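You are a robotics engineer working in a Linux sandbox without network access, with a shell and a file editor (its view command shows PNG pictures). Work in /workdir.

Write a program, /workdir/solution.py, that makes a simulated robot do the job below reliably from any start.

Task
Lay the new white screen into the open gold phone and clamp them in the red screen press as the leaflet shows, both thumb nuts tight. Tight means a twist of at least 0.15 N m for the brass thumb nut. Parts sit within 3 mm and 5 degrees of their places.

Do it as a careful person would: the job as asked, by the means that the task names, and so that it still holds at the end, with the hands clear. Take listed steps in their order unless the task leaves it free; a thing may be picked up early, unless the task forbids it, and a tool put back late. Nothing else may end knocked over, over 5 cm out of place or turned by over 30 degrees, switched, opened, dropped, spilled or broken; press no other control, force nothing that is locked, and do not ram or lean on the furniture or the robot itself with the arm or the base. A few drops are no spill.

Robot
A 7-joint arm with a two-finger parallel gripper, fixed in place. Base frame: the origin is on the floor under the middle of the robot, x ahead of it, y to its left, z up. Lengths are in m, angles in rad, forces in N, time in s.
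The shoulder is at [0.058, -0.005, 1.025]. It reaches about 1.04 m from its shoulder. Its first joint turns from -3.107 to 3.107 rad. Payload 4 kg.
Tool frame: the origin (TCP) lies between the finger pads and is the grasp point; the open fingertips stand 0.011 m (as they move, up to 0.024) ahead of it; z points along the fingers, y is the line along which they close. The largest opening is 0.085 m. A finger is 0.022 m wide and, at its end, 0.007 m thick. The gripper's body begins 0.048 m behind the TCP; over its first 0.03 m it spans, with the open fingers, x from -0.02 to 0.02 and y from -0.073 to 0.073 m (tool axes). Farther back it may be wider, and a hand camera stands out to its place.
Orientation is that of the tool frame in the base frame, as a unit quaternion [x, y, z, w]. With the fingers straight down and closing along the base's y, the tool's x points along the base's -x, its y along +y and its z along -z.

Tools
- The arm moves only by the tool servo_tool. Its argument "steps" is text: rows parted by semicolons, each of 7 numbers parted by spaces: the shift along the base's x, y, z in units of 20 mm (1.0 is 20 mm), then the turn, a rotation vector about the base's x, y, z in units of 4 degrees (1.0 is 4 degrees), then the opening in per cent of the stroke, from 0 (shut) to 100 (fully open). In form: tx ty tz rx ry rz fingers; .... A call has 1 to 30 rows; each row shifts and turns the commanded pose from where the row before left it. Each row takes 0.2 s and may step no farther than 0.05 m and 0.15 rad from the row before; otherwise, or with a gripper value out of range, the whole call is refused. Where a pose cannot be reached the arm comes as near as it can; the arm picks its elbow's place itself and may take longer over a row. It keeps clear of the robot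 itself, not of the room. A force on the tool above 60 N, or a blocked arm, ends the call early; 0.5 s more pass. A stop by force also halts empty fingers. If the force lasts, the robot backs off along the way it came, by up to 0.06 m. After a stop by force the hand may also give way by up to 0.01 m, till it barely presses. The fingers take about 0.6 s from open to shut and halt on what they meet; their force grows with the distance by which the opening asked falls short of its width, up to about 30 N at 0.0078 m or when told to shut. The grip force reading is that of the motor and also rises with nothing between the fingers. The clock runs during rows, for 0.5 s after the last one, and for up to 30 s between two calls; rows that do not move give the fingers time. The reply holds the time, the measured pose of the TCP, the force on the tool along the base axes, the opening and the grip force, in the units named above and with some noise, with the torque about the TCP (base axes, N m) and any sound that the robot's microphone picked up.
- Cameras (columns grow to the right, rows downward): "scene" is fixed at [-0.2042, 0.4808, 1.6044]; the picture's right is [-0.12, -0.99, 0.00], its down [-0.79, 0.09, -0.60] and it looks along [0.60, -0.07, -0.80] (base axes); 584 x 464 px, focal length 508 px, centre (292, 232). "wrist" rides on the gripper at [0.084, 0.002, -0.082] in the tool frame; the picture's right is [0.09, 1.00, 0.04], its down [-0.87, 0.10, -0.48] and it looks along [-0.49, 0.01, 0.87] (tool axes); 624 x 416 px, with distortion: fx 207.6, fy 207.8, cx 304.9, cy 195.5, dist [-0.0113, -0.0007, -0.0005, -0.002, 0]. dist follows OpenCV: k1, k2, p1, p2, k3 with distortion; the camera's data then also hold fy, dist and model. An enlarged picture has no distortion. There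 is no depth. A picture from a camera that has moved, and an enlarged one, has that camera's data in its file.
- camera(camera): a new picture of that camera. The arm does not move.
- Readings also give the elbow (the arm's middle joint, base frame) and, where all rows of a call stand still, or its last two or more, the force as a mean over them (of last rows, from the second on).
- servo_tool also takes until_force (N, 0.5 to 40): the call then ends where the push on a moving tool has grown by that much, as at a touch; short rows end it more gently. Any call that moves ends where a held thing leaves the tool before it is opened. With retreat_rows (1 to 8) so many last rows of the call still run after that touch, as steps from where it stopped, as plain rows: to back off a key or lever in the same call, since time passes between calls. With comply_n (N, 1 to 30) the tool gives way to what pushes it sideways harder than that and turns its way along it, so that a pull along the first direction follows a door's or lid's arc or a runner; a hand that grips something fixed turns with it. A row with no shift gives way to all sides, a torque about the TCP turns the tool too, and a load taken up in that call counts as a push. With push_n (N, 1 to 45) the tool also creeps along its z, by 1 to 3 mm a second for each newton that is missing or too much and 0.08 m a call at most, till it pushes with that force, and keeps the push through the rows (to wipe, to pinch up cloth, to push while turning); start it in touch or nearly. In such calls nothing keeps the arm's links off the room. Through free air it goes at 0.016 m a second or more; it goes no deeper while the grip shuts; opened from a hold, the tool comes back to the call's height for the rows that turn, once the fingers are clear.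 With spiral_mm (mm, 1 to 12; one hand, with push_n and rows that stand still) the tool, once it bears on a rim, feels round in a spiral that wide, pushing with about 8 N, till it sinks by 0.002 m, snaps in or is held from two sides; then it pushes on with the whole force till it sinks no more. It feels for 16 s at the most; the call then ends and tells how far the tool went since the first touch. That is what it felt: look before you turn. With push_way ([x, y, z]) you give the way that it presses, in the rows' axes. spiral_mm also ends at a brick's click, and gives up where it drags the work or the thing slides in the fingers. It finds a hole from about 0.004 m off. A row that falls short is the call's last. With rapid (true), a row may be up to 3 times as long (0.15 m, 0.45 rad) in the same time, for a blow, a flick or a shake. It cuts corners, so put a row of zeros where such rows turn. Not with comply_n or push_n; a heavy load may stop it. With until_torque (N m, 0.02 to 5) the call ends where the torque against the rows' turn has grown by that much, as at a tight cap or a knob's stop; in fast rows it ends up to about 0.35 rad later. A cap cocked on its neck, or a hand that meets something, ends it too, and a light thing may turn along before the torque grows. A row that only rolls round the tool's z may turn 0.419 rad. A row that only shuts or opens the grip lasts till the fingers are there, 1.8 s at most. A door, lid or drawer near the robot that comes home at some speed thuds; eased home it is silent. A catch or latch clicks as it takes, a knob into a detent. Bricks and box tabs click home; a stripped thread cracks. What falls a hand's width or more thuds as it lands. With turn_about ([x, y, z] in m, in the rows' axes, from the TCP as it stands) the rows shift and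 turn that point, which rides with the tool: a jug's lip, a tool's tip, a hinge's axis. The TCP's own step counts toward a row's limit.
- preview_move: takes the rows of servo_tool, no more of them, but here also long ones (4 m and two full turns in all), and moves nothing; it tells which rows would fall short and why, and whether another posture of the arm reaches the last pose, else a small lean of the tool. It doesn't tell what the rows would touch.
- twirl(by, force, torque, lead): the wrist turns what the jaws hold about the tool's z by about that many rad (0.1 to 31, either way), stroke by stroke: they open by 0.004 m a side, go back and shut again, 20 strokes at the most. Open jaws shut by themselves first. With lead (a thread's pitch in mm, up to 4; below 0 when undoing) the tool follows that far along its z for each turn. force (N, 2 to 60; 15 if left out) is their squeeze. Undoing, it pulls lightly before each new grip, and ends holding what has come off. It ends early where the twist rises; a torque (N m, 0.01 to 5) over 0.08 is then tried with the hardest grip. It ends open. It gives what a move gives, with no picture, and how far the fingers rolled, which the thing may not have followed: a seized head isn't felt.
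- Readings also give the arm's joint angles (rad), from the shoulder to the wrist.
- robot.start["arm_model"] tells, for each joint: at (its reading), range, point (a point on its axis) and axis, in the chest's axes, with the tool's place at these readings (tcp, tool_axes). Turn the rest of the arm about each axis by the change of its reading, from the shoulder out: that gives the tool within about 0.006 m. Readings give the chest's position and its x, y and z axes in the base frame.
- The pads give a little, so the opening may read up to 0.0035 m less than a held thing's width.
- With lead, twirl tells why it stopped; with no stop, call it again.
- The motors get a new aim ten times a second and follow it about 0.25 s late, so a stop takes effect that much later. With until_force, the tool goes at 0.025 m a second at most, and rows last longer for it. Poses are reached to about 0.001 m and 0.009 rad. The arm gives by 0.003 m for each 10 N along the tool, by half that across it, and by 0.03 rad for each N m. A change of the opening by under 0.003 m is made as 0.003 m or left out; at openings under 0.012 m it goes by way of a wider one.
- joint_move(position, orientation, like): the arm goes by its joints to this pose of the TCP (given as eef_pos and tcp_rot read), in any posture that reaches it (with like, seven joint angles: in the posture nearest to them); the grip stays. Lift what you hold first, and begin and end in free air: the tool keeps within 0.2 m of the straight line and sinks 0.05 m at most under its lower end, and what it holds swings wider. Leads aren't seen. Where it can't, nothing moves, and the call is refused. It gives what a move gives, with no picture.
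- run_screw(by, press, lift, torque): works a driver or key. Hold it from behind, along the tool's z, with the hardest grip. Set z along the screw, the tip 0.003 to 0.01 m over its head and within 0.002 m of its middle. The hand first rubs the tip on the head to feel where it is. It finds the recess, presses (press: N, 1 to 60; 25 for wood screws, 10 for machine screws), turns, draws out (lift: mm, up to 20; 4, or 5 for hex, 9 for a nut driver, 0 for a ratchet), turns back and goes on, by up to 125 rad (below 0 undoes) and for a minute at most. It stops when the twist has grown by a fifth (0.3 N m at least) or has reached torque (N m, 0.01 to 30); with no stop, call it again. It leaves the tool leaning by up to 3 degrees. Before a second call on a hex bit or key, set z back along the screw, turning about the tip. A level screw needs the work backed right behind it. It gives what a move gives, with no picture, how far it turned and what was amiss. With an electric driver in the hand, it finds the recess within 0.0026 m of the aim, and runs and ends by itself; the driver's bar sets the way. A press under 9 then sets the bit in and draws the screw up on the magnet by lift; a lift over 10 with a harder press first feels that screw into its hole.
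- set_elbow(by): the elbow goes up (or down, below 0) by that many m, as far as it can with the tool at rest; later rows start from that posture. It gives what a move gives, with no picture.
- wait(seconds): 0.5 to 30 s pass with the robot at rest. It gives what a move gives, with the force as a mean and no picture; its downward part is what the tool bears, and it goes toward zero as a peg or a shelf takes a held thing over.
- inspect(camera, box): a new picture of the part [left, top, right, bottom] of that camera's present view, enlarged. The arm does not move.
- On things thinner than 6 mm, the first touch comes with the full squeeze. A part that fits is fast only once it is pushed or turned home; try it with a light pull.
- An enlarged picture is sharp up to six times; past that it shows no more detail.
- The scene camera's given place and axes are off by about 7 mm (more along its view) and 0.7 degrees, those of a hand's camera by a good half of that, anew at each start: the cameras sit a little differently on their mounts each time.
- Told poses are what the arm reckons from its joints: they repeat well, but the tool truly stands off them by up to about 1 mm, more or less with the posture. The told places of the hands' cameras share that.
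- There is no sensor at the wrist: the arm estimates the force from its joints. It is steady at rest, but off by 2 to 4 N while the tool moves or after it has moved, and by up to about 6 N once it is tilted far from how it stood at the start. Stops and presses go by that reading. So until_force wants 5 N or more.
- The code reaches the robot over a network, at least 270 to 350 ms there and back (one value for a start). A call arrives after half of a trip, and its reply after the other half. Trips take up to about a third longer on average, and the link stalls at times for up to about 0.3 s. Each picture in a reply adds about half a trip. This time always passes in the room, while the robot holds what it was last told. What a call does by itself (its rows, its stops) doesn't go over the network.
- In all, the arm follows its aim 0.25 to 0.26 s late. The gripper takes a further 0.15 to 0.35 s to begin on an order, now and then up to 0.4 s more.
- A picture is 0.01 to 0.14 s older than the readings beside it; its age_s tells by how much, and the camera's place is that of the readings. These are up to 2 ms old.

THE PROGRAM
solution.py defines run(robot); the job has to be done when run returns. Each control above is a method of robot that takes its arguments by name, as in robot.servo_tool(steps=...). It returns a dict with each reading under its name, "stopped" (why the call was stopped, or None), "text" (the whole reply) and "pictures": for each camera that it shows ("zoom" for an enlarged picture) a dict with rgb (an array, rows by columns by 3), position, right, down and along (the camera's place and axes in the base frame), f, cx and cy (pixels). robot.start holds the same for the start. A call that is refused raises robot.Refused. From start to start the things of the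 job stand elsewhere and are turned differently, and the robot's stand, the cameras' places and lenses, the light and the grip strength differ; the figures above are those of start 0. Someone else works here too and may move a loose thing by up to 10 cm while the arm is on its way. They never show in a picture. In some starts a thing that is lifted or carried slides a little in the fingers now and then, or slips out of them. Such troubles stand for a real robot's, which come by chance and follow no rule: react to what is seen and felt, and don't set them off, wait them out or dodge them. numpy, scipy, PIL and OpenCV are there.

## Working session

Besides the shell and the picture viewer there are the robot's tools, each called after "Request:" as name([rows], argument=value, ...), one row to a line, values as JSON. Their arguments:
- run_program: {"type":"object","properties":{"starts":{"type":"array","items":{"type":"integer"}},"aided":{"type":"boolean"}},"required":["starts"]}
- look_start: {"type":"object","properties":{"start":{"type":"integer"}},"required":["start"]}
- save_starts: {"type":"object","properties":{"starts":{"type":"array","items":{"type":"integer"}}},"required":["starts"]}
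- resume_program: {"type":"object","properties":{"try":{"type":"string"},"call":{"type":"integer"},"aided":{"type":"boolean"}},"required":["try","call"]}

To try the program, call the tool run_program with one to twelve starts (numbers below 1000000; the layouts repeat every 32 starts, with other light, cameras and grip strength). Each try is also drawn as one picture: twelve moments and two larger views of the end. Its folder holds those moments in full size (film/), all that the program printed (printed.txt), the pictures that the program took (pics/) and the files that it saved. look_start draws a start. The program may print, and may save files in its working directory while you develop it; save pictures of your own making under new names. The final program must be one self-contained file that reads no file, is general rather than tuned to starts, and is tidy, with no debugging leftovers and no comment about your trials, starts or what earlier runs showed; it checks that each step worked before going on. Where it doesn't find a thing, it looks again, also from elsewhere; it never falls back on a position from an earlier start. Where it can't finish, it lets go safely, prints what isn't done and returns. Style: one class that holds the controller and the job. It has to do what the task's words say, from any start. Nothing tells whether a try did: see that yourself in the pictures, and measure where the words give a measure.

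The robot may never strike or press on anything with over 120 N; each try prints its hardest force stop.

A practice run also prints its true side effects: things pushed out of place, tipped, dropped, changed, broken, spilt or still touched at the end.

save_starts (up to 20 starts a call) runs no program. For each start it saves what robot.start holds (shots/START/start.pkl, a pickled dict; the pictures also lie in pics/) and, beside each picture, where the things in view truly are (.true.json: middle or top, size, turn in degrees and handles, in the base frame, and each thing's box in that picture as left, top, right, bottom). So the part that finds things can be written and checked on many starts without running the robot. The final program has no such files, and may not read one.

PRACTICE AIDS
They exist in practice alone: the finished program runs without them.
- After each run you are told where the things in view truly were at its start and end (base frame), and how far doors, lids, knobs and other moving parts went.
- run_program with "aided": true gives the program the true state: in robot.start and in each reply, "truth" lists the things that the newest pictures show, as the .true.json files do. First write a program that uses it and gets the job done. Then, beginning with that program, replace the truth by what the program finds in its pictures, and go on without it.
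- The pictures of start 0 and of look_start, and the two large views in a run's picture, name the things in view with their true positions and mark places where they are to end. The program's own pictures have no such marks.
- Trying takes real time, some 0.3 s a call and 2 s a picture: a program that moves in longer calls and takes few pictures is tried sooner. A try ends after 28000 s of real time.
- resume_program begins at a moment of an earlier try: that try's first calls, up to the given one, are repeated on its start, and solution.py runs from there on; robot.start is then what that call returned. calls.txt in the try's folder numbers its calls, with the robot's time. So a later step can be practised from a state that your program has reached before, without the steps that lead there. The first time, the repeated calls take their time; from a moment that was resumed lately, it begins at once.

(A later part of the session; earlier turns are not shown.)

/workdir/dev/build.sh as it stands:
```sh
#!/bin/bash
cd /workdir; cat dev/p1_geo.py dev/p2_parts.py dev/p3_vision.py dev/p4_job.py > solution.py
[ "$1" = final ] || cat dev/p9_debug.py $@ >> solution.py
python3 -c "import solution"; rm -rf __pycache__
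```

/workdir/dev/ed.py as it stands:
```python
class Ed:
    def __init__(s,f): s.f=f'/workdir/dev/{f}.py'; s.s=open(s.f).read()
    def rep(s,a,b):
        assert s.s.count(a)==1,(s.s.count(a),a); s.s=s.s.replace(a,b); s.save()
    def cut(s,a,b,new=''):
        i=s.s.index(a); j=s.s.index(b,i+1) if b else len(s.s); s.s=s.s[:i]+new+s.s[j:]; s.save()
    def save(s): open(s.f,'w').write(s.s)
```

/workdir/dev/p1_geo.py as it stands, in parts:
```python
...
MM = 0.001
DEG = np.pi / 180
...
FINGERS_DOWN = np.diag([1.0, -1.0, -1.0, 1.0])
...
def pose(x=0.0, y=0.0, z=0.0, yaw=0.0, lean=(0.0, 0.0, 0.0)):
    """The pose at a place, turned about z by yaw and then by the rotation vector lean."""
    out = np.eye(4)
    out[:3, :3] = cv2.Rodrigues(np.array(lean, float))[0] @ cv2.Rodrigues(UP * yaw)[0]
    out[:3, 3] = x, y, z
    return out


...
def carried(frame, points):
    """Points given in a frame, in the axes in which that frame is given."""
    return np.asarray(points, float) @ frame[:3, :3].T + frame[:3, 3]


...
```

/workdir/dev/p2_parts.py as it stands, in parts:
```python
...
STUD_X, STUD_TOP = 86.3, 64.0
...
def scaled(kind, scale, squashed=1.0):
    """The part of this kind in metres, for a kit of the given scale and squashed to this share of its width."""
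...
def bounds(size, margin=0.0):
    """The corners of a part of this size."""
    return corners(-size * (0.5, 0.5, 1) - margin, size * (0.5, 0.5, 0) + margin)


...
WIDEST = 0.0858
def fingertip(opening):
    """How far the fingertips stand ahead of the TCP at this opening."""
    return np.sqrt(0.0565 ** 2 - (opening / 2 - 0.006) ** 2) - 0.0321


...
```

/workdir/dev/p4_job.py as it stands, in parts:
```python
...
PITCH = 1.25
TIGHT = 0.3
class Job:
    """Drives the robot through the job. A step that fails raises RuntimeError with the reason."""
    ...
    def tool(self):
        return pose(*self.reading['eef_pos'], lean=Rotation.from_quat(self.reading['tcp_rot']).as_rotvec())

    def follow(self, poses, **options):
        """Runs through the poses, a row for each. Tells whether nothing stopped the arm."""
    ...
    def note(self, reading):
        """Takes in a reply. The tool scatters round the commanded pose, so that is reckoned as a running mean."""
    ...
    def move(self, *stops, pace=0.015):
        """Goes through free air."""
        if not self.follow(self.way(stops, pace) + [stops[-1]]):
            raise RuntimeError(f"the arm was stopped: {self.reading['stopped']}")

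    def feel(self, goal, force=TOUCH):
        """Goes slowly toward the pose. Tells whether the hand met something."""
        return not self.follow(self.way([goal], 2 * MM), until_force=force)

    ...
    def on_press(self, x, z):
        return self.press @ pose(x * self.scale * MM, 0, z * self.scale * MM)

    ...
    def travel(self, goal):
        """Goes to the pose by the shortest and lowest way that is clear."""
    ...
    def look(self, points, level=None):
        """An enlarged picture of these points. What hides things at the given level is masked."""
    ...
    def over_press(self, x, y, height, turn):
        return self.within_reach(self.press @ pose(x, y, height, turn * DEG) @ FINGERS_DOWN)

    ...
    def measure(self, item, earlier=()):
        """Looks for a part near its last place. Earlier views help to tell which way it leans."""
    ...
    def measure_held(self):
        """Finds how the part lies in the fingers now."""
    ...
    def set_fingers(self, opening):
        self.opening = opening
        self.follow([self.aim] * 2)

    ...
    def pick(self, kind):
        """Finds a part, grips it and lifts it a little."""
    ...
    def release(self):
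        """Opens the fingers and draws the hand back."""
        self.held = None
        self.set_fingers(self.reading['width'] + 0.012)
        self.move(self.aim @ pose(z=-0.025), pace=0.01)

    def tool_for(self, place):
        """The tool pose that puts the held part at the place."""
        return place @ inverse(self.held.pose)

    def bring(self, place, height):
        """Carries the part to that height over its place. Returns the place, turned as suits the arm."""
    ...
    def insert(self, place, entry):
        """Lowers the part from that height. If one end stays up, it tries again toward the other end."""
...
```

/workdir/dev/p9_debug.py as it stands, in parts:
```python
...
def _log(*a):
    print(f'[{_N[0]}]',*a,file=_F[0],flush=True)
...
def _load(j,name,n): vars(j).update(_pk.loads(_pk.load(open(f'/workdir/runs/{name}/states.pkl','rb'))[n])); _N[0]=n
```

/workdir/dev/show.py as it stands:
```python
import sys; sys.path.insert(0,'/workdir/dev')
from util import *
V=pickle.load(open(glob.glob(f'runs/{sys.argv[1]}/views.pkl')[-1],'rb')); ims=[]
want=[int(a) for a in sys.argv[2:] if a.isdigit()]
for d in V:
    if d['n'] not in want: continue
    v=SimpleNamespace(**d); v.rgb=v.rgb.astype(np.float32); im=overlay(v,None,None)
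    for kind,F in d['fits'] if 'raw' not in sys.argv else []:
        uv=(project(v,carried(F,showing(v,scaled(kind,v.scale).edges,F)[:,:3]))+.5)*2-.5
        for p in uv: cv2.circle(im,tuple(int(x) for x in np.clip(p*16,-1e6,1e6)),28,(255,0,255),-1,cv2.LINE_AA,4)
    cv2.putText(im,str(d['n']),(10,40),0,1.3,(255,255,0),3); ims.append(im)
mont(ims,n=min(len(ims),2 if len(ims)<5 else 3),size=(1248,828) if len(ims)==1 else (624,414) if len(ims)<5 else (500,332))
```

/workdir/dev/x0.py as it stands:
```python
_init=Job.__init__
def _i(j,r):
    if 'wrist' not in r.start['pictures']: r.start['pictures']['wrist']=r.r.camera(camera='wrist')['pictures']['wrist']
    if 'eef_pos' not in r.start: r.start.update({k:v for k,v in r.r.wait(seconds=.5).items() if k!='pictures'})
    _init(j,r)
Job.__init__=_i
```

View /workdir/v/a.png

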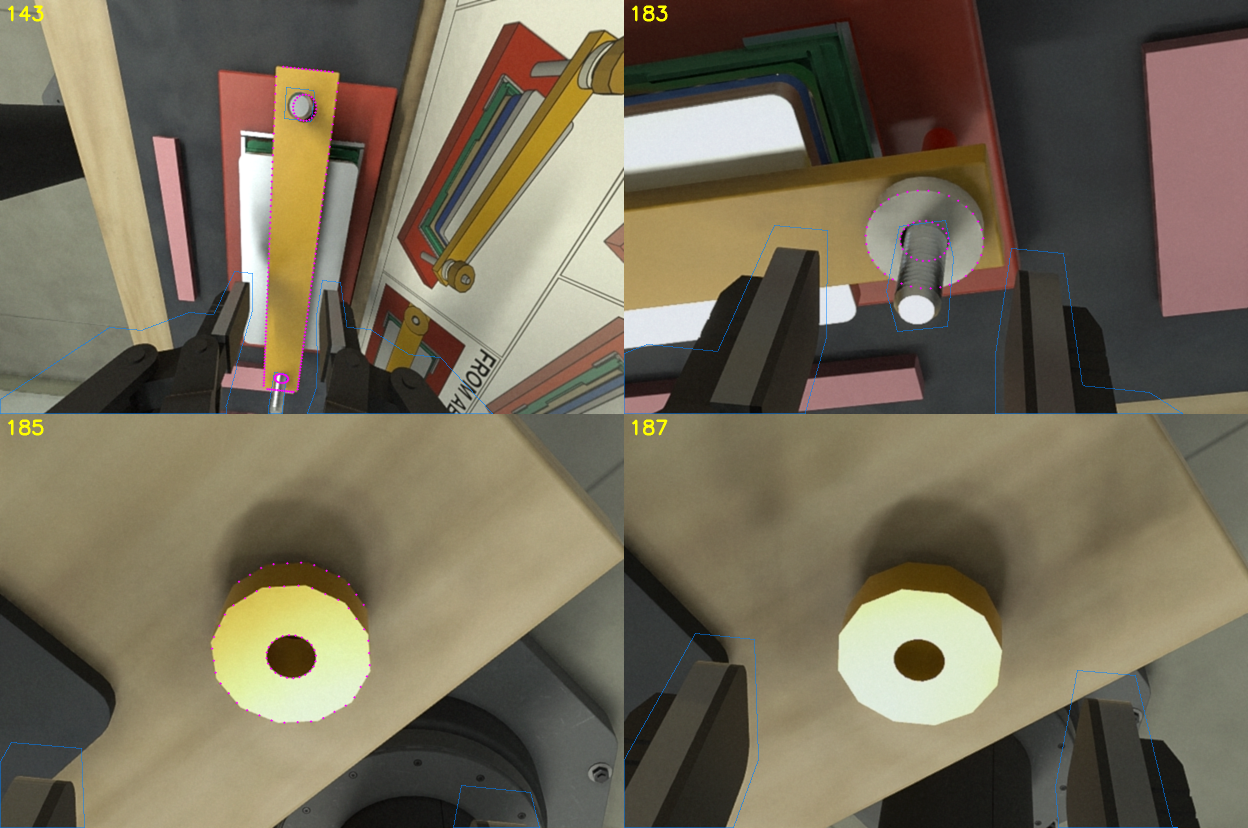

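```bash
cd /workdir && cat > /tmp/e.py <<'E'
import sys; sys.path.insert(0,'/workdir/dev')
from ed import Ed
e=Ed('p3_vision')
e.rep("| (red > 240),","| (np.minimum(red, green) > 200),")
E
python3 /tmp/e.py; cat > dev/x1.py <<'E'
def _x(j):
    _load(j,'016_start0',183); r=j.robot
    j.pick('nut'); part=j.held.part
    place=j.bring(j.on_press(STUD_X,STUD_TOP)@pose(z=part.size[2]),0.015)
    j.move(j.tool_for(pose(z=.004)@place),pace=.01)
    j.feel(j.tool_for(pose(z=-.03)@place)); j.measure_held()
    lies=j.tool@j.held.pose
    j.release()
    seen,_=j.measure(SimpleNamespace(part=part,pose=lies))
    j.opening=WIDEST
    j.travel(j.over_press(.1,-0.0,.1,180)); j.look(carried(lies,bounds(np.array([.04,.04,.04]))))
    j.travel(j.press@pose(.086+.03,-0.02,.1,140*DEG)@pose(lean=(0,-30*DEG,0))@FINGERS_DOWN); j.look(carried(lies,bounds(np.array([.04,.04,.04]))))
Job.run=_x
E
dev/build.sh dev/x0.py dev/x1.py
```

```text
(no output)
```

Request:
resume_program(try="016_start0", call=183, aided=true)

```text
start 0: the program ran to its end; ended at 355 s after 24 calls; force stops 0; side effects: none; picture: runs/017_start0/film.png
truly, at the start (base frame, m): green silicone mould middle [0.275, 0.553, 0.779], turned 45.0 degrees; open gold phone middle [0.482, 0.322, 0.777], turned 61.0 degrees; new white screen middle [0.156, 0.675, 0.775], turned 33.0 degrees; blue foam pad middle [0.197, 0.607, 0.778], turned 23.0 degrees; silver pressure plate middle [0.549, 0.275, 0.777], turned -128.0 degrees; yellow cross bar middle [0.344, 0.403, 0.778], turned -45.0 degrees; white washer middle [0.624, 0.26, 0.776], turned -36.0 degrees; white washer middle [0.651, 0.224, 0.776], turned 120.0 degrees; brass thumb nut middle [0.666, 0.325, 0.769], turned -169.0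 degrees; brass thumb nut middle [0.613, 0.086, 0.769], turned -10.0 degrees; water bottle cap middle [0.773, 0.27, 0.928], turned -43.0 degrees; water bottle middle [0.773, 0.27, 0.847], turned -43.0 degrees
truly, at the end (base frame, m): green silicone mould middle [0.405, 0.464, 0.787], turned 135.0 degrees; open gold phone middle [0.405, 0.463, 0.792], turned -45.0 degrees; blue foam pad middle [0.405, 0.464, 0.801], turned -45.0 degrees; silver pressure plate middle [0.404, 0.464, 0.808], turned -45.0 degrees; yellow cross bar middle [0.405, 0.464, 0.815], turned -45.0 degrees; white washer middle [0.465, 0.403, 0.822], turned -37.0 degrees; white washer middle [0.343, 0.526, 0.822], turned 122.0 degrees; brass thumb nut middle [0.666, 0.325, 0.769], turned -169.0 degrees; brass thumb nut middle [0.465, 0.402, 0.84], turned -8.0 degrees; red screen press middle [0.404, 0.464, 0.806], turned -45.0 degrees; long black board middle [0.384, 0.444, 0.768], turned -45.0 degrees; leaflet middle [0.493, 0.602, 0.894], turned -45.0 degrees; screen cloth middle [0.735, 0.409, 0.762], its own corners [[0.627, 0.407, 0.762], [0.734, 0.305, 0.762], [0.838, 0.41, 0.762], [0.731, 0.511, 0.762]], 100% lying open; water bottle middle [0.773, 0.27, 0.847], turned -43.0 degrees; water bottle cap middle [0.773, 0.27, 0.928], turned -43.0 degrees; ultrasonic bath start key middle [0.882, 0.417, 0.811], slid to -0.0 (shut 0.0, open 0.001)
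truly, parts that move: UV lamp start key slides from 0 (shut) to 1 (open) mm: -0 at the start, -0 to -0 on the way, -0 at the end; warming plate dial turns from 0 (shut) to 180 (open) degrees: 106.6 at the start, 106.6 to 106.6 on the way, 106.6 at the end; warming plate switch turns from -14 (shut) to 14 (open) degrees: -14 at the start, -14 to -14 on the way, -14 at the end; UV lamp drawer slides from 0 (shut) to 154 (open) mm: 0 at the start, 0 to 0 on the way, 0 at the end; ultrasonic bath start key slides from 0 (shut) to 1 (open) mm: -0 at the start, -0 to -0 on the way, -0 at the end
```

```bash
cd /workdir && cut -c1-200 runs/017_start0/dbg.txt | sed -n '/\.19[0-9]/,$p'; python3 dev/show.py 017_start0 195 197 199 200 202 203 204 205 206 207
```

```text
      .190 servo_tool  t327.7 p[613.4  85.7 792.7] F[0.3, -0.9, 0.5] M[0.19, -0.03, 0.15] w29.6 g0.1 j7 -0.258
      .191 servo_tool  t329.3 p[613.3  85.6 792.7] F[0.3, -0.9, 0.4] M[0.18, -0.04, 0.16] w28.3 g29.9 j7 -0.258
      .192 servo_tool  t330.9 p[612.4  85.7 817.3] F[0.2, -0.8, -0.9] M[0.06, -0.13, -0.01] w28.3 g29.9 j7 -0.25
[193] measure_held nut [ 0.  -0.4  7.8 -0.2  0.3 -0.2] q1.00 w28.3/28.5
[193] -- bring
      .194 servo_tool  t337.1 p[464.4 402.7 891.4] F[-0.3, -1.1, -1.4] M[0.39, -0.13, 0.02] w28.3 g29.5 j7 -0.693
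[195] measure_held nut [-0.2 -0.2  7.3 -0.3  0.3 -0.2] q1.00 w28.3/28.5
      .196 servo_tool  t338.9 p[465.4 402.7 891.4] F[0.2, -1.0, -1.5] M[0.34, -0.11, 0.14] w28.3 g29.2 j7 -0.684
      .197 servo_tool  t340.3 p[465.3 402.4 880.1] F[-0.5, -0.2, 0.8] M[0.16, -0.25, 0.1] w28.3 g28.8 j7 -0.688
      .198 servo_tool {'until_force': 6.0} t343.1 p[465.6 402.2 864.4] F[1.2, 0.0, 1.3] M[0.18, 0.02, 0.1] w27.6 g26.7 j7 -0.691
[198] feel [86.4 -0.2 66.6 -0.1  0.1 60.3] True [1.2, 0.0, 1.3]
[199] measure_held nut [-0.9 -0.2  7.2 -0.2  1.  -8.6] q0.92 w27.6/28.5
      .200 servo_tool  t345.3 p[465.6 402.2 864.4] F[1.0, -0.1, 1.2] M[0.17, 0.06, 0.12] w39.5 g0.1 j7 -0.691
      .201 servo_tool  t346.9 p[465.3 402.4 889.7] F[-0.1, -0.7, 0.6] M[0.19, -0.1, 0.0] w39.5 g0.0 j7 -0.682
[202] measure nut [86.4 -0.6 66.8 -0.8  0.4 51.7] q0.94
      .203 servo_tool  t351.5 p[474.  392.4 881.8] F[-0.9, -0.3, -0.1] M[0.08, -0.04, 0.0] w84.7 g0.1 j7 1.164
      .205 servo_tool  t354.8 p[471.8 367.8 881.6] F[0.6, -1.7, 0.5] M[0.4, 0.23, -0.07] w84.7 g0.1 j7 0.848
[206] END 354.8 cpu 1
```

View /workdir/v/a.png

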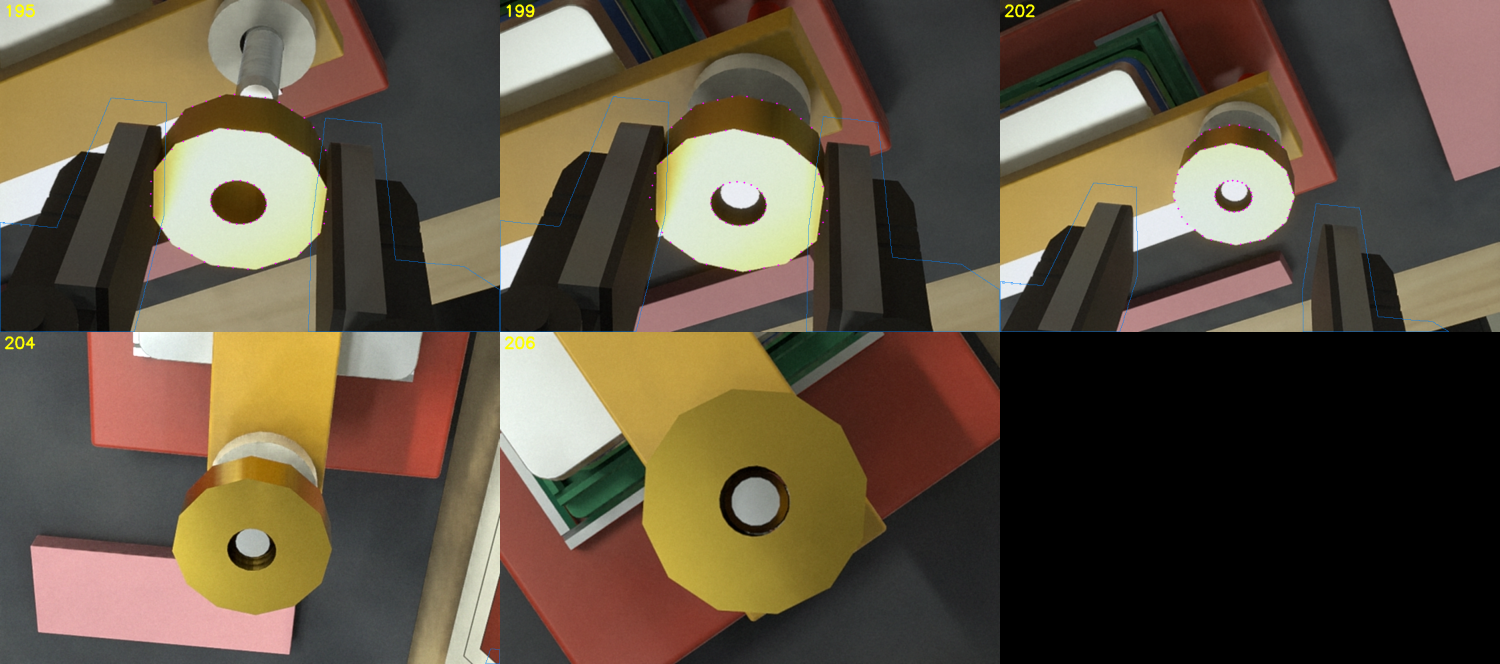

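```bash
cd /workdir && python3 dev/show.py 017_start0 195 199; cat > dev/x1.py <<'E'
def _x(j):
    _load(j,'017_start0',206); r=j.robot
    part=scaled('nut',j.scale)
    item=SimpleNamespace(part=part,pose=j.on_press(STUD_X,66.8))
    G=lambda:j.press@pose(STUD_X*j.scale*MM,0,item.pose[2,3]-j.press[2,3]-part.depth+fingertip(part.size[1]),90*DEG)@FINGERS_DOWN
    for by in (6.28,12.56,31,31):
        j.opening=.045; j.travel(G()@pose(z=-.022)); item=j.measure(item)[0]
        j.opening=.04; j.move(G(),pace=.01)
        j.note(r.twirl(by=by,force=15,torque=TIGHT,lead=PITCH)); j.aim=j.tool
        j.release()
    j.measure(item)
Job.run=_x
E
dev/build.sh dev/x0.py dev/x1.py
```

```text
(no output)
```

View /workdir/v/a.png

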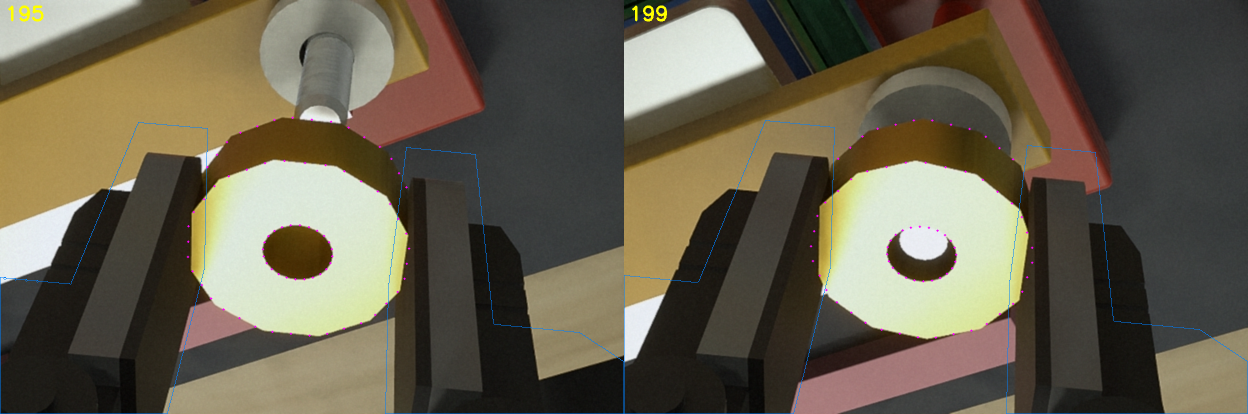

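Request:
resume_program(try="017_start0", call=207, aided=true)

```text
start 0: the program ran to its end; ended at 616 s after 27 calls; force stops 0; side effects: none; picture: runs/018_start0/film.png
truly, at the start (base frame, m): green silicone mould middle [0.275, 0.553, 0.779], turned 45.0 degrees; open gold phone middle [0.482, 0.322, 0.777], turned 61.0 degrees; new white screen middle [0.156, 0.675, 0.775], turned 33.0 degrees; blue foam pad middle [0.197, 0.607, 0.778], turned 23.0 degrees; silver pressure plate middle [0.549, 0.275, 0.777], turned -128.0 degrees; yellow cross bar middle [0.344, 0.403, 0.778], turned -45.0 degrees; white washer middle [0.624, 0.26, 0.776], turned -36.0 degrees; white washer middle [0.651, 0.224, 0.776], turned 120.0 degrees; brass thumb nut middle [0.666, 0.325, 0.769], turned -169.0 degrees; brass thumb nut middle [0.613, 0.086, 0.769], turned -10.0 degrees; water bottle cap middle [0.773, 0.27, 0.928], turned -43.0 degrees; water bottle middle [0.773, 0.27, 0.847], turned -43.0 degrees
truly, at the end (base frame, m): green silicone mould middle [0.405, 0.464, 0.787], turned 135.0 degrees; open gold phone middle [0.405, 0.464, 0.792], turned -45.0 degrees; new white screen middle [0.405, 0.464, 0.798], turned -45.0 degrees; blue foam pad middle [0.404, 0.464, 0.804], turned -45.0 degrees; silver pressure plate middle [0.404, 0.465, 0.811], turned -44.0 degrees; yellow cross bar middle [0.405, 0.464, 0.823], turned -45.0 degrees; white washer middle [0.466, 0.402, 0.819], turned -39.0 degrees; white washer middle [0.344, 0.524, 0.84], turned 127.0 degrees; brass thumb nut middle [0.666, 0.325, 0.769], turned -169.0 degrees; brass thumb nut middle [0.465, 0.402, 0.83], turned -5.0 degrees; red screen press middle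 [0.404, 0.463, 0.806], turned -45.0 degrees; long black board middle [0.384, 0.443, 0.768], turned -45.0 degrees; leaflet middle [0.493, 0.602, 0.894], turned -45.0 degrees; screen cloth middle [0.735, 0.409, 0.762], its own corners [[0.627, 0.407, 0.762], [0.734, 0.305, 0.762], [0.838, 0.41, 0.762], [0.731, 0.511, 0.762]], 100% lying open; water bottle middle [0.773, 0.27, 0.847], turned -43.0 degrees; water bottle cap middle [0.773, 0.27, 0.928], turned -43.0 degrees
```

```bash
cd /workdir && grep -v 'servo_tool' runs/018_start0/dbg.txt | cut -c1-600
```

```text
[208] measure nut [86.4 -0.6 66.8 -0.8  0.1 -8.3] q0.94
      .210 twirl {'by': 6.28, 'force': 15, 'torque': 0.3, 'lead': 1.25} t384.6 p[465.5 402.1 864.4] F[0.0, -0.5, -0.1] M[0.2, -0.12, -0.02] w44.1 g0.1 j7 -2.841
[210]    > mean force: [0.0, -0.51, -0.05] / fingers rolled: 6.283 / strokes: 3 | None
[214] measure nut [86.5 -0.4 65.7 -0.8  0.1 -9.1] q1.00
      .216 twirl {'by': 12.56, 'force': 15, 'torque': 0.3, 'lead': 1.25} t445.8 p[465.2 402.  862.6] F[0.3, -0.6, 0.5] M[0.07, -0.03, -0.04] w43.5 g0.1 j7 -2.803
[216]    > mean force: [0.18, -0.56, 0.45] / fingers rolled: 12.566 / strokes: 5 | None
[220] measure nut [ 86.6  -0.3  63.   -0.8   0.1 -11.4] q1.00
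      .222 twirl {'by': 31, 'force': 15, 'torque': 0.3, 'lead': 1.25} t519.8 p[465.4 402.1 858.5] F[0.9, -0.8, 0.5] M[0.1, 0.1, -0.02] w43.1 g0.0 j7 -2.946
[222]    > mean force: [0.92, -0.85, 0.52] / fingers rolled: 15.882 / strokes: 6 | None
[227] measure nut [86.5  0.1 60.1 -0.4  0.2 65.3] q0.95
      .229 twirl {'by': 31, 'force': 15, 'torque': 0.3, 'lead': 1.25} t611.8 p[465.3 402.5 856.3] F[0.6, -0.2, 1.5] M[0.15, 0.0, 0.12] w41.6 g0.0 j7 -1.873
[229]    > mean force: [0.72, -0.18, 1.51] / fingers rolled: 15.446 / strokes: 7 / stopped: the twist at the wrist rose to the torque asked for | the twist at the wrist rose to the torque asked for
[232] measure nut [86.2 -0.4 56.4  0.3  0.3 55. ] q0.85
[232] END 615.0 cpu 1
```

View /workdir/runs/018_start0/film.png

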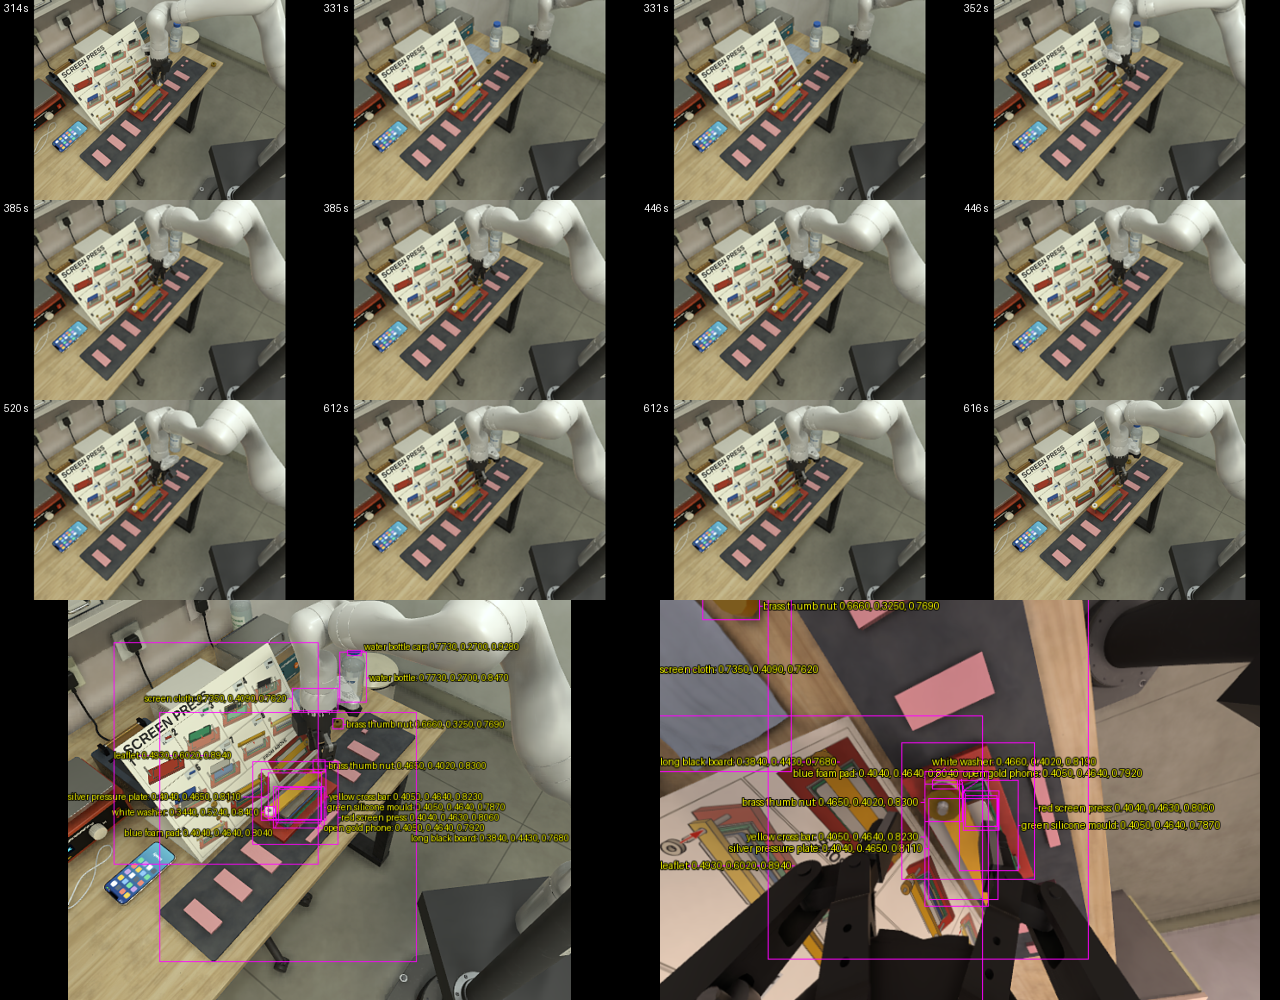

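```bash
cd /workdir && cat > dev/x1.py <<'E'
def _x(j):
    _load(j,'017_start0',206); r=j.robot
    j.pick('nut'); part=j.held.part
    place=j.bring(j.on_press(-STUD_X,STUD_TOP)@pose(z=part.size[2]),0.015)
    j.move(j.tool_for(pose(z=.004)@place),pace=.01)
    j.feel(j.tool_for(pose(z=-.03)@place)); j.release()
    items={s:SimpleNamespace(part=part,pose=j.on_press(s*STUD_X,66.8)) for s in (-1,1)}
    def screw(s,by):
        G=lambda:j.press@pose(s*STUD_X*j.scale*MM,0,items[s].pose[2,3]-j.press[2,3]-part.depth+fingertip(part.size[1]),150*DEG)@FINGERS_DOWN
        j.opening=.045; j.travel(G()@pose(z=-.022))
        j.opening=.04; j.move(G(),pace=.01)
        j.note(r.twirl(by=by,force=15,torque=TIGHT,lead=PITCH)); j.aim=j.tool; o=j.reading
        j.release(); items[s]=j.measure(items[s])[0]
        return o
    for s in (-1,1):
        while (g:=(items[s].pose-j.press)[2,3]/MM-59.5)>.3: screw(s,min(31,g/PITCH*6.28))
    n=0
    for i in range(16):
        o=screw((-1,1)[i%2],2.5); n=n+1 if o['stopped'] else 0
        if n>=4: break
    _log(list(o.keys()))
Job.run=_x
E
dev/build.sh dev/x0.py dev/x1.py
```

```text
(no output)
```

Request:
resume_program(try="017_start0", call=207, aided=true)

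```text
start 0: the program ran to its end; ended at 894 s after 96 calls; force stops 0; side effects: none; picture: runs/019_start0/film.png
truly, at the start (base frame, m): green silicone mould middle [0.275, 0.553, 0.779], turned 45.0 degrees; open gold phone middle [0.482, 0.322, 0.777], turned 61.0 degrees; new white screen middle [0.156, 0.675, 0.775], turned 33.0 degrees; blue foam pad middle [0.197, 0.607, 0.778], turned 23.0 degrees; silver pressure plate middle [0.549, 0.275, 0.777], turned -128.0 degrees; yellow cross bar middle [0.344, 0.403, 0.778], turned -45.0 degrees; white washer middle [0.624, 0.26, 0.776], turned -36.0 degrees; white washer middle [0.651, 0.224, 0.776], turned 120.0 degrees; brass thumb nut middle [0.666, 0.325, 0.769], turned -169.0 degrees; brass thumb nut middle [0.613, 0.086, 0.769], turned -10.0 degrees; water bottle cap middle [0.773, 0.27, 0.928], turned -43.0 degrees; water bottle middle [0.773, 0.27, 0.847], turned -43.0 degrees
truly, at the end (base frame, m): green silicone mould middle [0.405, 0.463, 0.787], turned 135.0 degrees; open gold phone middle [0.405, 0.463, 0.792], turned -45.0 degrees; blue foam pad middle [0.404, 0.463, 0.801], turned -45.0 degrees; silver pressure plate middle [0.404, 0.464, 0.808], turned -45.0 degrees; yellow cross bar middle [0.404, 0.463, 0.815], turned -45.0 degrees; white washer middle [0.343, 0.525, 0.822], turned 121.0 degrees; brass thumb nut middle [0.343, 0.525, 0.832], turned -20.0 degrees; brass thumb nut middle [0.465, 0.402, 0.832], turned -80.0 degrees; red screen press middle [0.404, 0.463, 0.806], turned -45.0 degrees; long black board middle [0.384, 0.443, 0.768], turned -45.0 degrees; leaflet middle [0.493, 0.602, 0.894], turned -45.0 degrees; white phone middle [0.271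, 0.811, 0.765], turned 45.0 degrees; warming plate switch middle [0.41, 0.865, 0.801], turned to -14.0 degrees (shut -14.0, open 14.0); battery tester middle [0.568, 0.818, 0.802], turned -45.0 degrees; warming plate dial middle [0.363, 0.902, 0.801], turned to 106.6 degrees (shut 0.0, open 180.0); tester contact lid middle [0.58, 0.83, 0.84], turned to -0.0 degrees (shut 0.0, open 105.0)
truly, parts that move: ultrasonic bath start key slides from 0 (shut) to 1 (open) mm: -0 at the start, -0 to -0 on the way, -0 at the end; ultrasonic bath lid turns from 0 (shut) to 105 (open) degrees: -0 at the start, -0 to -0 on the way, -0 at the end; warming plate switch turns from -14 (shut) to 14 (open) degrees: -14 at the start, -14 to -14 on the way, -14 at the end; warming plate dial turns from 0 (shut) to 180 (open) degrees: 106.6 at the start, 106.6 to 106.6 on the way, 106.6 at the end; tester contact lid turns from 0 (shut) to 105 (open) degrees: -0 at the start, -0 to -0 on the way, -0 at the end
```

```bash
cd /workdir && grep -v 'servo_tool' runs/019_start0/dbg.txt | sed 's/mean force: [^/]*\///; s/, .force.: 15.*lead.: 1.25//; s/ | .*//' | cut -c1-300
```

```text
[206] -- pick nut
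[208] measure nut [282.9  87.1  -4.8  -0.5   0.1 -79.1] q1.00
[210] measure nut [282.8  87.   -4.4  -0.5   0.1 -79. ] q1.00
[216] measure_held nut [  -0.8   -0.5    6.3   -0.2    0.7 -150. ] q1.00 w28.3/28.5
[216] -- bring
[218] measure_held nut [  -0.8   -0.3    7.1    0.1    0.3 -150.1] q0.98 w28.3/28.5
[220] measure_held nut [  -0.9   -0.2    7.3   -0.     0.4 -150. ] q0.98 w28.3/28.5
[223] feel [-86.3   0.   67.3   0.    0.1 -59.8] True [1.5, -0.3, 1.3]
      .228 twirl {'by': 31} t457.5 p[343.3 524.  862. ] F[0.6, -0.7, -0.3] M[0.16, 0.03, 0.04] w44.1 g0.0 j7 -2.981
[228]    >  fingers rolled: 16.581 / strokes: 6
[232] measure nut [-86.6   0.2  63.3   0.5  -0.3  63.1] q0.94
      .235 twirl {'by': np.float64(18.880727956264302)} t541.4 p[343.1 524.4 860.1] F[0.4, 0.1, 0.4] M[0.03, 0.16, 0.14] w44.5 g0.1 j7 -2.972
[235]    >  fingers rolled: 16.581 / strokes: 6
[239] measure nut [-86.3  -0.1  60.2   0.8  -0.2  73.9] q0.88
      .242 twirl {'by': np.float64(3.638236764974493)} t570.9 p[343.6 524.7 858. ] F[1.1, -0.7, 0.7] M[0.04, 0.15, -0.05] w44.5 g0.1 j7 -2.627
[242]    >  fingers rolled: 3.63 / strokes: 2
[245] measure nut [-86.5   0.3  59.1   0.5   0.1  76. ] q0.91
      .248 twirl {'by': 31} t647.7 p[465.4 402.2 861.5] F[0.6, 0.2, -0.3] M[0.12, 0.04, -0.05] w41.6 g0.2 j7 -2.951
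[248]    >  fingers rolled: 16.93 / strokes: 6
[252] measure nut [86.2 -0.2 63.3  0.4 -0.1 72.4] q0.94
      .255 twirl {'by': np.float64(19.023160682408587)} t730.8 p[466.  402.5 859.1] F[-0.3, 0.6, -0.1] M[-0.16, 0.03, -0.1] w44.5 g0.0 j7 -2.948
[255]    >  fingers rolled: 16.93 / strokes: 6
[259] measure nut [86.1  0.1 59.4  0.6 -0.4 92. ] q0.88
      .262 twirl {'by': 2.5} t757.9 p[343.1 524.7 857.2] F[1.7, -0.5, -0.4] M[-0.04, 0.34, -0.08] w42.4 g0.0 j7 -1.644
[262]    >  fingers rolled: 2.496 / strokes: 2
[265] measure nut [-86.5  -0.   58.4   0.    0.3  59.4] q0.94
      .268 twirl {'by': 2.5} t776.9 p[465.2 402.  855.7] F[1.6, -0.2, -0.3] M[0.13, 0.3, -0.13] w41.6 g0.1 j7 -1.328
[268]    >  fingers rolled: 2.496 / strokes: 2
[271] measure nut [ 86.3  -0.2  59.6   0.1   0.3 104.9] q1.00
      .274 twirl {'by': 2.5} t796.7 p[342.2 524.8 855.4] F[0.0, -0.4, 0.0] M[0.24, 0.04, 0.08] w42.4 g0.2 j7 -1.63
[274]    >  fingers rolled: 2.496 / strokes: 2
[277] measure nut [-86.5  -0.1  58.2   0.    0.4  74.8] q0.98
      .280 twirl {'by': 2.5} t826.0 p[465.  402.2 856.6] F[1.0, 0.8, 0.6] M[-0.14, 0.22, 0.06] w42.4 g0.1 j7 -1.026
[280]    >  fingers rolled: 1.798 / strokes: 3 / stopped: it turns too hard, or the strokes slip, at about 0.27 N m
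[283] measure nut [86.6 -0.5 58.7 -0.   0.4 49. ] q0.96
      .286 twirl {'by': 2.5} t848.4 p[343.3 523.2 856.5] F[0.5, 0.6, -0.3] M[-0.01, 0.09, 0.01] w42.4 g0.2 j7 0.396
[286]    >  fingers rolled: 0.035 / strokes: 2 / stopped: the twist at the wrist rose to the torque asked for
[289] measure nut [-86.6   0.1  58.6  -0.2  -0.4  41.3] q0.96
      .292 twirl {'by': 2.5} t869.5 p[465.3 402.4 856.6] F[0.2, -0.6, 0.8] M[0.03, 0.1, 0.1] w44.5 g0.1 j7 0.414
[292]    >  fingers rolled: 0.367 / strokes: 2 / stopped: the twist at the wrist rose to the torque asked for
[295] measure nut [86.6 -0.5 59.  -0.7 -0.4 39.9] q1.00
      .298 twirl {'by': 2.5} t889.7 p[343.2 524.3 855.8] F[0.4, 0.6, 1.0] M[0.0, 0.1, 0.03] w43.5 g0.0 j7 0.358
[298]    >  fingers rolled: 0.192 / strokes: 2 / stopped: the twist at the wrist rose to the torque asked for
[301] measure nut [-86.3   0.2  58.9  -0.3  -0.4  39.7] q0.98
[301] ['stopped', 'text', 'clock', 'eef_pos', 'tcp_rot', 'wrist_force', 'mean force', 'moment', 'width', 'grip_force', 'joint angles', 'elbow', 'chest position', 'chest axes', 'fingers rolled', 'strokes', 'truth', 'pictures']
[301] END 892.9 cpu 3
```

```bash
cd /workdir && cat > dev/x1.py <<'E'
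def _x(j):
    _load(j,'019_start0',301); r=j.robot; part=scaled('nut',j.scale)
    def turn(s):
        t=r.camera(camera='wrist')['truth']; c=j.on_press(s*STUD_X,50)[:3,3]
        return [ {k:v for k,v in x.items() if k not in('box','size','name')} for x in t if 'nut' in x['name'] and np.linalg.norm(x['middle']-c)<.02]
    for s,way in((-1,-1),(1,1)):
        G=j.press@pose(s*STUD_X*j.scale*MM,0,.0587-part.depth+fingertip(part.size[1]),(90+way*60)*DEG)@FINGERS_DOWN
        j.opening=.045; j.travel(G@pose(z=-.022)); j.move(G,pace=.01); j.set_fingers(.031); j.set_fingers(.018)
        _log('T',s,j.reading['grip_force'],j.reading['moment'],turn(s))
        for a in range(4):
            o=[]
            for i in range(10):
                G=G@pose(yaw=way*(2 if a==0 else 4)*DEG); j.follow([G,G,G]); o.append(j.reading['moment'][2])
            _log('T',o,j.reading['grip_force'],j.reading['wrist_force'],turn(s))
        j.release()
Job.run=_x
E
dev/build.sh dev/x0.py dev/x1.py; tail -2 runs/019_start0/calls.txt
```

```text
302 892.9 s servo_tool
303 893.2 s inspect
```

Request:
resume_program(try="019_start0", call=303, aided=true)

```text
start 0: the program ran to its end; ended at 903 s after 6 calls; force stops 0; side effects: sp nut0 is still touched; picture: runs/020_start0/film.png
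truly, at the start (base frame, m): green silicone mould middle [0.275, 0.553, 0.779], turned 45.0 degrees; open gold phone middle [0.482, 0.322, 0.777], turned 61.0 degrees; new white screen middle [0.156, 0.675, 0.775], turned 33.0 degrees; blue foam pad middle [0.197, 0.607, 0.778], turned 23.0 degrees; silver pressure plate middle [0.549, 0.275, 0.777], turned -128.0 degrees; yellow cross bar middle [0.344, 0.403, 0.778], turned -45.0 degrees; white washer middle [0.624, 0.26, 0.776], turned -36.0 degrees; white washer middle [0.651, 0.224, 0.776], turned 120.0 degrees; brass thumb nut middle [0.666, 0.325, 0.769], turned -169.0 degrees; brass thumb nut middle [0.613, 0.086, 0.769], turned -10.0 degrees; water bottle cap middle [0.773, 0.27, 0.928], turned -43.0 degrees; water bottle middle [0.773, 0.27, 0.847], turned -43.0 degrees
truly, at the end (base frame, m): green silicone mould middle [0.405, 0.463, 0.787], turned 135.0 degrees; open gold phone middle [0.405, 0.463, 0.792], turned -45.0 degrees; blue foam pad middle [0.404, 0.463, 0.8], turned -45.0 degrees; silver pressure plate middle [0.404, 0.464, 0.808], turned -45.0 degrees; yellow cross bar middle [0.404, 0.463, 0.815], turned -45.0 degrees; white washer middle [0.465, 0.402, 0.822], turned -37.0 degrees; white washer middle [0.343, 0.525, 0.822], turned 121.0 degrees; brass thumb nut middle [0.343, 0.525, 0.832], turned -20.0 degrees; brass thumb nut middle [0.465, 0.402, 0.832], turned -80.0 degrees; red screen press middle [0.404, 0.463, 0.806], turned -45.0 degrees; long black board middle [0.384, 0.443, 0.768], turned -45.0 degrees; leaflet middle [0.493, 0.602, 0.894], turned -45.0 degrees; white phone middle [0.271, 0.811, 0.765], turned 45.0 degrees; warming plate switch middle [0.41, 0.865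, 0.801], turned to -14.0 degrees (shut -14.0, open 14.0); battery tester middle [0.568, 0.818, 0.802], turned -45.0 degrees; warming plate dial middle [0.363, 0.902, 0.801], turned to 106.6 degrees (shut 0.0, open 180.0)
truly, parts that move: ultrasonic bath start key slides from 0 (shut) to 1 (open) mm: -0 at the start, -0 to -0 on the way, -0 at the end; ultrasonic bath lid turns from 0 (shut) to 105 (open) degrees: -0 at the start, -0 to -0 on the way, -0 at the end; warming plate switch turns from -14 (shut) to 14 (open) degrees: -14 at the start, -14 to -14 on the way, -14 at the end; warming plate dial turns from 0 (shut) to 180 (open) degrees: 106.6 at the start, 106.6 to 106.6 on the way, 106.6 at the end
                                                           ~^^^^^^^^^^
KeyError: 'middle'
```

```bash
cd /workdir && python3 -c "
import json,glob
f=glob.glob('shots/0/pics/*scene.true.json')[0]
d=json.load(open(f)); print([x for x in (d if isinstance(d,list) else d.get('things',d)) if 'nut' in str(x)])"; sed -i "s/return \[ {k:v for k,v in x.items() if k not in('box','size','name')} for x in t if 'nut' in x\['name'\] and np.linalg.norm(x\['middle'\]-c)<.02\]/return [[v for k,v in x.items() if 'turn' in k] for x in t if 'nut' in x['name']]/" dev/x1.py; dev/build.sh dev/x0.py dev/x1.py
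```

```text
[{'name': 'brass thumb nut', 'centre': [0.666, 0.325, 0.769], 'size': [0.029, 0.029, 0.015], 'yaw': -169.0, 'tilt': 0, 'foot_top_z': [0.761, 0.776], 'box': [307, 137, 319, 149]}, {'name': 'brass thumb nut', 'centre': [0.613, 0.086, 0.769], 'size': [0.029, 0.029, 0.015], 'yaw': -10.0, 'tilt': 0, 'foot_top_z': [0.761, 0.776], 'box': [410, 144, 424, 155]}]
```

Request:
resume_program(try="019_start0", call=303, aided=true)

```text
start 0: the program ran to its end; ended at 1037 s after 103 calls; force stops 0; side effects: none; picture: runs/021_start0/film.png
truly, at the start (base frame, m): green silicone mould middle [0.275, 0.553, 0.779], turned 45.0 degrees; open gold phone middle [0.482, 0.322, 0.777], turned 61.0 degrees; new white screen middle [0.156, 0.675, 0.775], turned 33.0 degrees; blue foam pad middle [0.197, 0.607, 0.778], turned 23.0 degrees; silver pressure plate middle [0.549, 0.275, 0.777], turned -128.0 degrees; yellow cross bar middle [0.344, 0.403, 0.778], turned -45.0 degrees; white washer middle [0.624, 0.26, 0.776], turned -36.0 degrees; white washer middle [0.651, 0.224, 0.776], turned 120.0 degrees; brass thumb nut middle [0.666, 0.325, 0.769], turned -169.0 degrees; brass thumb nut middle [0.613, 0.086, 0.769], turned -10.0 degrees; water bottle cap middle [0.773, 0.27, 0.928], turned -43.0 degrees; water bottle middle [0.773, 0.27, 0.847], turned -43.0 degrees
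truly, at the end (base frame, m): green silicone mould middle [0.405, 0.463, 0.787], turned 135.0 degrees; open gold phone middle [0.406, 0.463, 0.792], turned -45.0 degrees; blue foam pad middle [0.405, 0.463, 0.801], turned -45.0 degrees; silver pressure plate middle [0.404, 0.464, 0.808], turned -45.0 degrees; yellow cross bar middle [0.405, 0.464, 0.815], turned -45.0 degrees; white washer middle [0.465, 0.402, 0.822], turned -37.0 degrees; white washer middle [0.344, 0.525, 0.822], turned 121.0 degrees; brass thumb nut middle [0.344, 0.525, 0.832], turned 101.0 degrees; brass thumb nut middle [0.466, 0.402, 0.832], turned -178.0 degrees; red screen press middle [0.405, 0.464, 0.806], turned -45.0 degrees; long black board middle [0.384, 0.444, 0.768], turned -45.0 degrees; leaflet middle [0.493, 0.602, 0.894], turned -45.0 degrees; screen cloth middle [0.735, 0.409, 0.762], its own corners [[0.627, 0.407, 0.762], [0.734, 0.305, 0.762], [0.838, 0.41, 0.762], [0.731, 0.511, 0.762]], 100% lying open; water bottle cap middle [0.773, 0.27, 0.928], turned -43.0 degrees; water bottle middle [0.773, 0.27, 0.847], turned -43.0 degrees; UV curing lamp middle [0.747, 0.687, 0.81], turned -45.0 degrees
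truly, parts that move: warming plate switch turns from -14 (shut) to 14 (open) degrees: -14 at the start, -14 to -14 on the way, -14 at the end; warming plate dial turns from 0 (shut) to 180 (open) degrees: 106.6 at the start, 106.6 to 106.6 on the way, 106.6 at the end; tester contact lid turns from 0 (shut) to 105 (open) degrees: -0 at the start, -0 to -0 on the way, -0 at the end
```

```bash
cd /workdir && grep -v '^      \.' runs/021_start0/dbg.txt | cut -c1-300
```

```text
[306] T -1 29.5 [-0.04, -0.08, 0.1] [[], []]
[317] T [0.01, -0.01, 0.04, 0.04, 0.02, 0.15, 0.21, 0.03, -0.2, -0.19] 27.4 [0.8, -0.5, -0.1] [[], []]
[328] T [-0.27, -0.31, -0.43, -0.43, -0.38, -0.22, -0.3, -0.29, -0.33, -0.35] 27.4 [0.1, -0.8, 4.6] [[], []]
[339] T [-0.35, -0.39, -0.42, -0.3, -0.34, -0.25, -0.24, -0.37, -0.4, -0.36] 27.4 [-0.6, -1.2, 4.9] [[], []]
[350] T [-0.28, -0.24, -0.19, -0.12, -0.16, -0.18, -0.29, -0.27, -0.21, -0.1] 27.0 [1.7, 0.4, 6.2] [[], []]
[357] T 1 29.9 [-0.05, 0.27, -0.07] [[], []]
[368] T [0.0, 0.08, 0.04, 0.07, 0.01, -0.03, 0.05, -0.01, 0.03, 0.05] 29.3 [0.1, 3.6, 0.7] [[], []]
[379] T [0.02, 0.11, 0.12, 0.06, 0.16, 0.12, -0.02, -0.05, 0.22, 0.23] 26.9 [-2.9, 0.6, -1.2] [[], []]
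[390] T [0.12, 0.1, 0.24, 0.16, 0.17, 0.25, 0.23, 0.2, 0.2, 0.22] 27.0 [-1.7, -3.2, 0.2] [[], []]
[401] T [0.17, 0.13, 0.17, 0.25, 0.28, 0.26, 0.19, 0.35, 0.34, 0.24] 29.9 [-0.1, -4.1, -2.2] [[], []]
[403] END 1036.8 cpu 1
```

```bash
cd /workdir && cat > /tmp/b.py <<'E'
import json,glob,numpy as np
for s in range(32):
    d={}
    T=[]
    for f in glob.glob(f'shots/{s}/pics/*.true.json'):
        x=json.load(open(f)); x=x if isinstance(x,list) else x.get('things',x)
        for t in x:
            if 'centre' in t and not any(t['name']==o['name'] and np.allclose(t['centre'],o['centre']) for o in T): T.append(t)
    p=[t for t in T if t['name']=='red screen press'][0]; a=np.radians(p['yaw']); c=np.array(p['centre'][:2])
    R=np.array([[np.cos(a),np.sin(a)],[-np.sin(a),np.cos(a)]])
    if R[1]@c<0: R=-R
    L=lambda t:np.round(R@(np.array(t['centre'][:2])-c)*1e3).astype(int)
    b=[L(t) for t in T if t['name']=='water bottle']
    sh=L({'centre':[.058,-.005]})
    n=[L(t) for t in T if 'nut' in t['name']]; w=[L(t) for t in T if 'washer' in t['name']]
    print(s,'sh',sh,'b',*b,'n',*n,'r',*[int(np.linalg.norm(x-sh)) for x in n],'dmin',[int(min(np.linalg.norm(x-y) for x in n+w)) for y in b])
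E
python3 /tmp/b.py
```

```text
Traceback (most recent call last):
  File "/tmp/b.py", line 9, in <module>
    p=[t for t in T if t['name']=='red screen press'][0]; a=np.radians(p['yaw']); c=np.array(p['centre'][:2])
      ~~~~~~~~~~~~~~~~~~~~~~~~~~~~~~~~~~~~~~~~~~~~~~~^^^
IndexError: list index out of range
```

```bash
cd /workdir && sed -i "s/    p=\[t for t in T if t\['name'\]=='red screen press'\]\[0\]/    p=[t for t in T if 'press' in t['name'] and 'plate' not in t['name']] or [dict(t,centre=np.array(t['centre'][:2])+.086*np.array([-np.sin(np.radians(t['yaw'])),np.cos(np.radians(t['yaw']))])*np.sign(np.array([-np.sin(np.radians(t['yaw'])),np.cos(np.radians(t['yaw']))])@t['centre'][:2])) for t in T if 'cross bar' in t['name']]; p=p[0]/" /tmp/b.py && python3 /tmp/b.py
```

```text
0 sh [  86 -577] b [397 123] n [283  87] [ 414 -120] r 692 562 dmin [119]
1 sh [  72 -614] b [408 130] n [305 -88] [348  52] r 575 720 dmin [98]
2 sh [  -7 -528] b n [ 135 -132] [ 338 -130] r 420 526 dmin []
3 sh [ -55 -622] b n [ 295 -103] [ 130 -120] r 625 535 dmin []
4 sh [ -82 -551] b n [ 357 -119] [314  87] r 615 750 dmin []
5 sh [ 103 -542] b [420 140] n [ 201 -136] [295  63] r 417 634 dmin [146]
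6 sh [ -83 -615] b n [ 204 -132] [396 -13] r 561 769 dmin []
7 sh [  63 -558] b [404 216] n [358 -85] [401  83] r 557 724 dmin [133]
8 sh [ -13 -619] b n [427  48] [ 175 -137] r 799 517 dmin []
9 sh [  16 -520] b n [383  57] [ -32 -137] r 683 385 dmin []
10 sh [  -8 -535] b n [ 326 -122] [355  93] r 531 725 dmin []
11 sh [  31 -635] b n [423  57] [ 161 -136] r 795 515 dmin []
12 sh [ 109 -660] b n [ 296 -107] [428 -97] r 583 647 dmin []
13 sh [  25 -593] b n [424 -94] [395  93] r 638 779 dmin []
14 sh [  51 -600] b n [399  98] [311 -93] r 779 569 dmin []
15 sh [ 104 -595] b n [ 127 -130] [375 -79] r 465 582 dmin []
16 sh [  84 -525] b n [319 -79] [420 -26] r 504 601 dmin []
17 sh [  47 -624] b n [337 -78] [417  85] r 618 799 dmin []
18 sh [  -8 -615] b n [403  61] [348 -88] r 791 635 dmin []
19 sh [ -73 -530] b n [ 236 -134] [257  83] r 502 696 dmin []
20 sh [ -39 -577] b n [395 -95] [262  53] r 648 698 dmin []
21 sh [  41 -564] b n [250  86] [384  79] r 682 728 dmin []
22 sh [ -22 -537] b n [351  88] [413  92] r 727 764 dmin []
23 sh [  46 -606] b n [330  97] [373  36] r 758 720 dmin []
24 sh [  52 -546] b n [253  84] [407 -74] r 661 590 dmin []
25 sh [   8 -604] b n [409  15] [293 -72] r 737 603 dmin []
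26 sh [  46 -518] b n [409 -37] [409  27] r 602 654 dmin []
27 sh [ -22 -521] b n [244  72] [321  36] r 649 654 dmin []
28 sh [ 106 -653] b n [401 -63] [ 324 -131] r 659 565 dmin []
29 sh [  61 -619] b n [416  62] [379 -49] r 767 652 dmin []
30 sh [  21 -592] b n [238  92] [331  37] r 717 701 dmin []
31 sh [ -46 -542] b n [ -12 -131] [359 -50] r 412 637 dmin []
```

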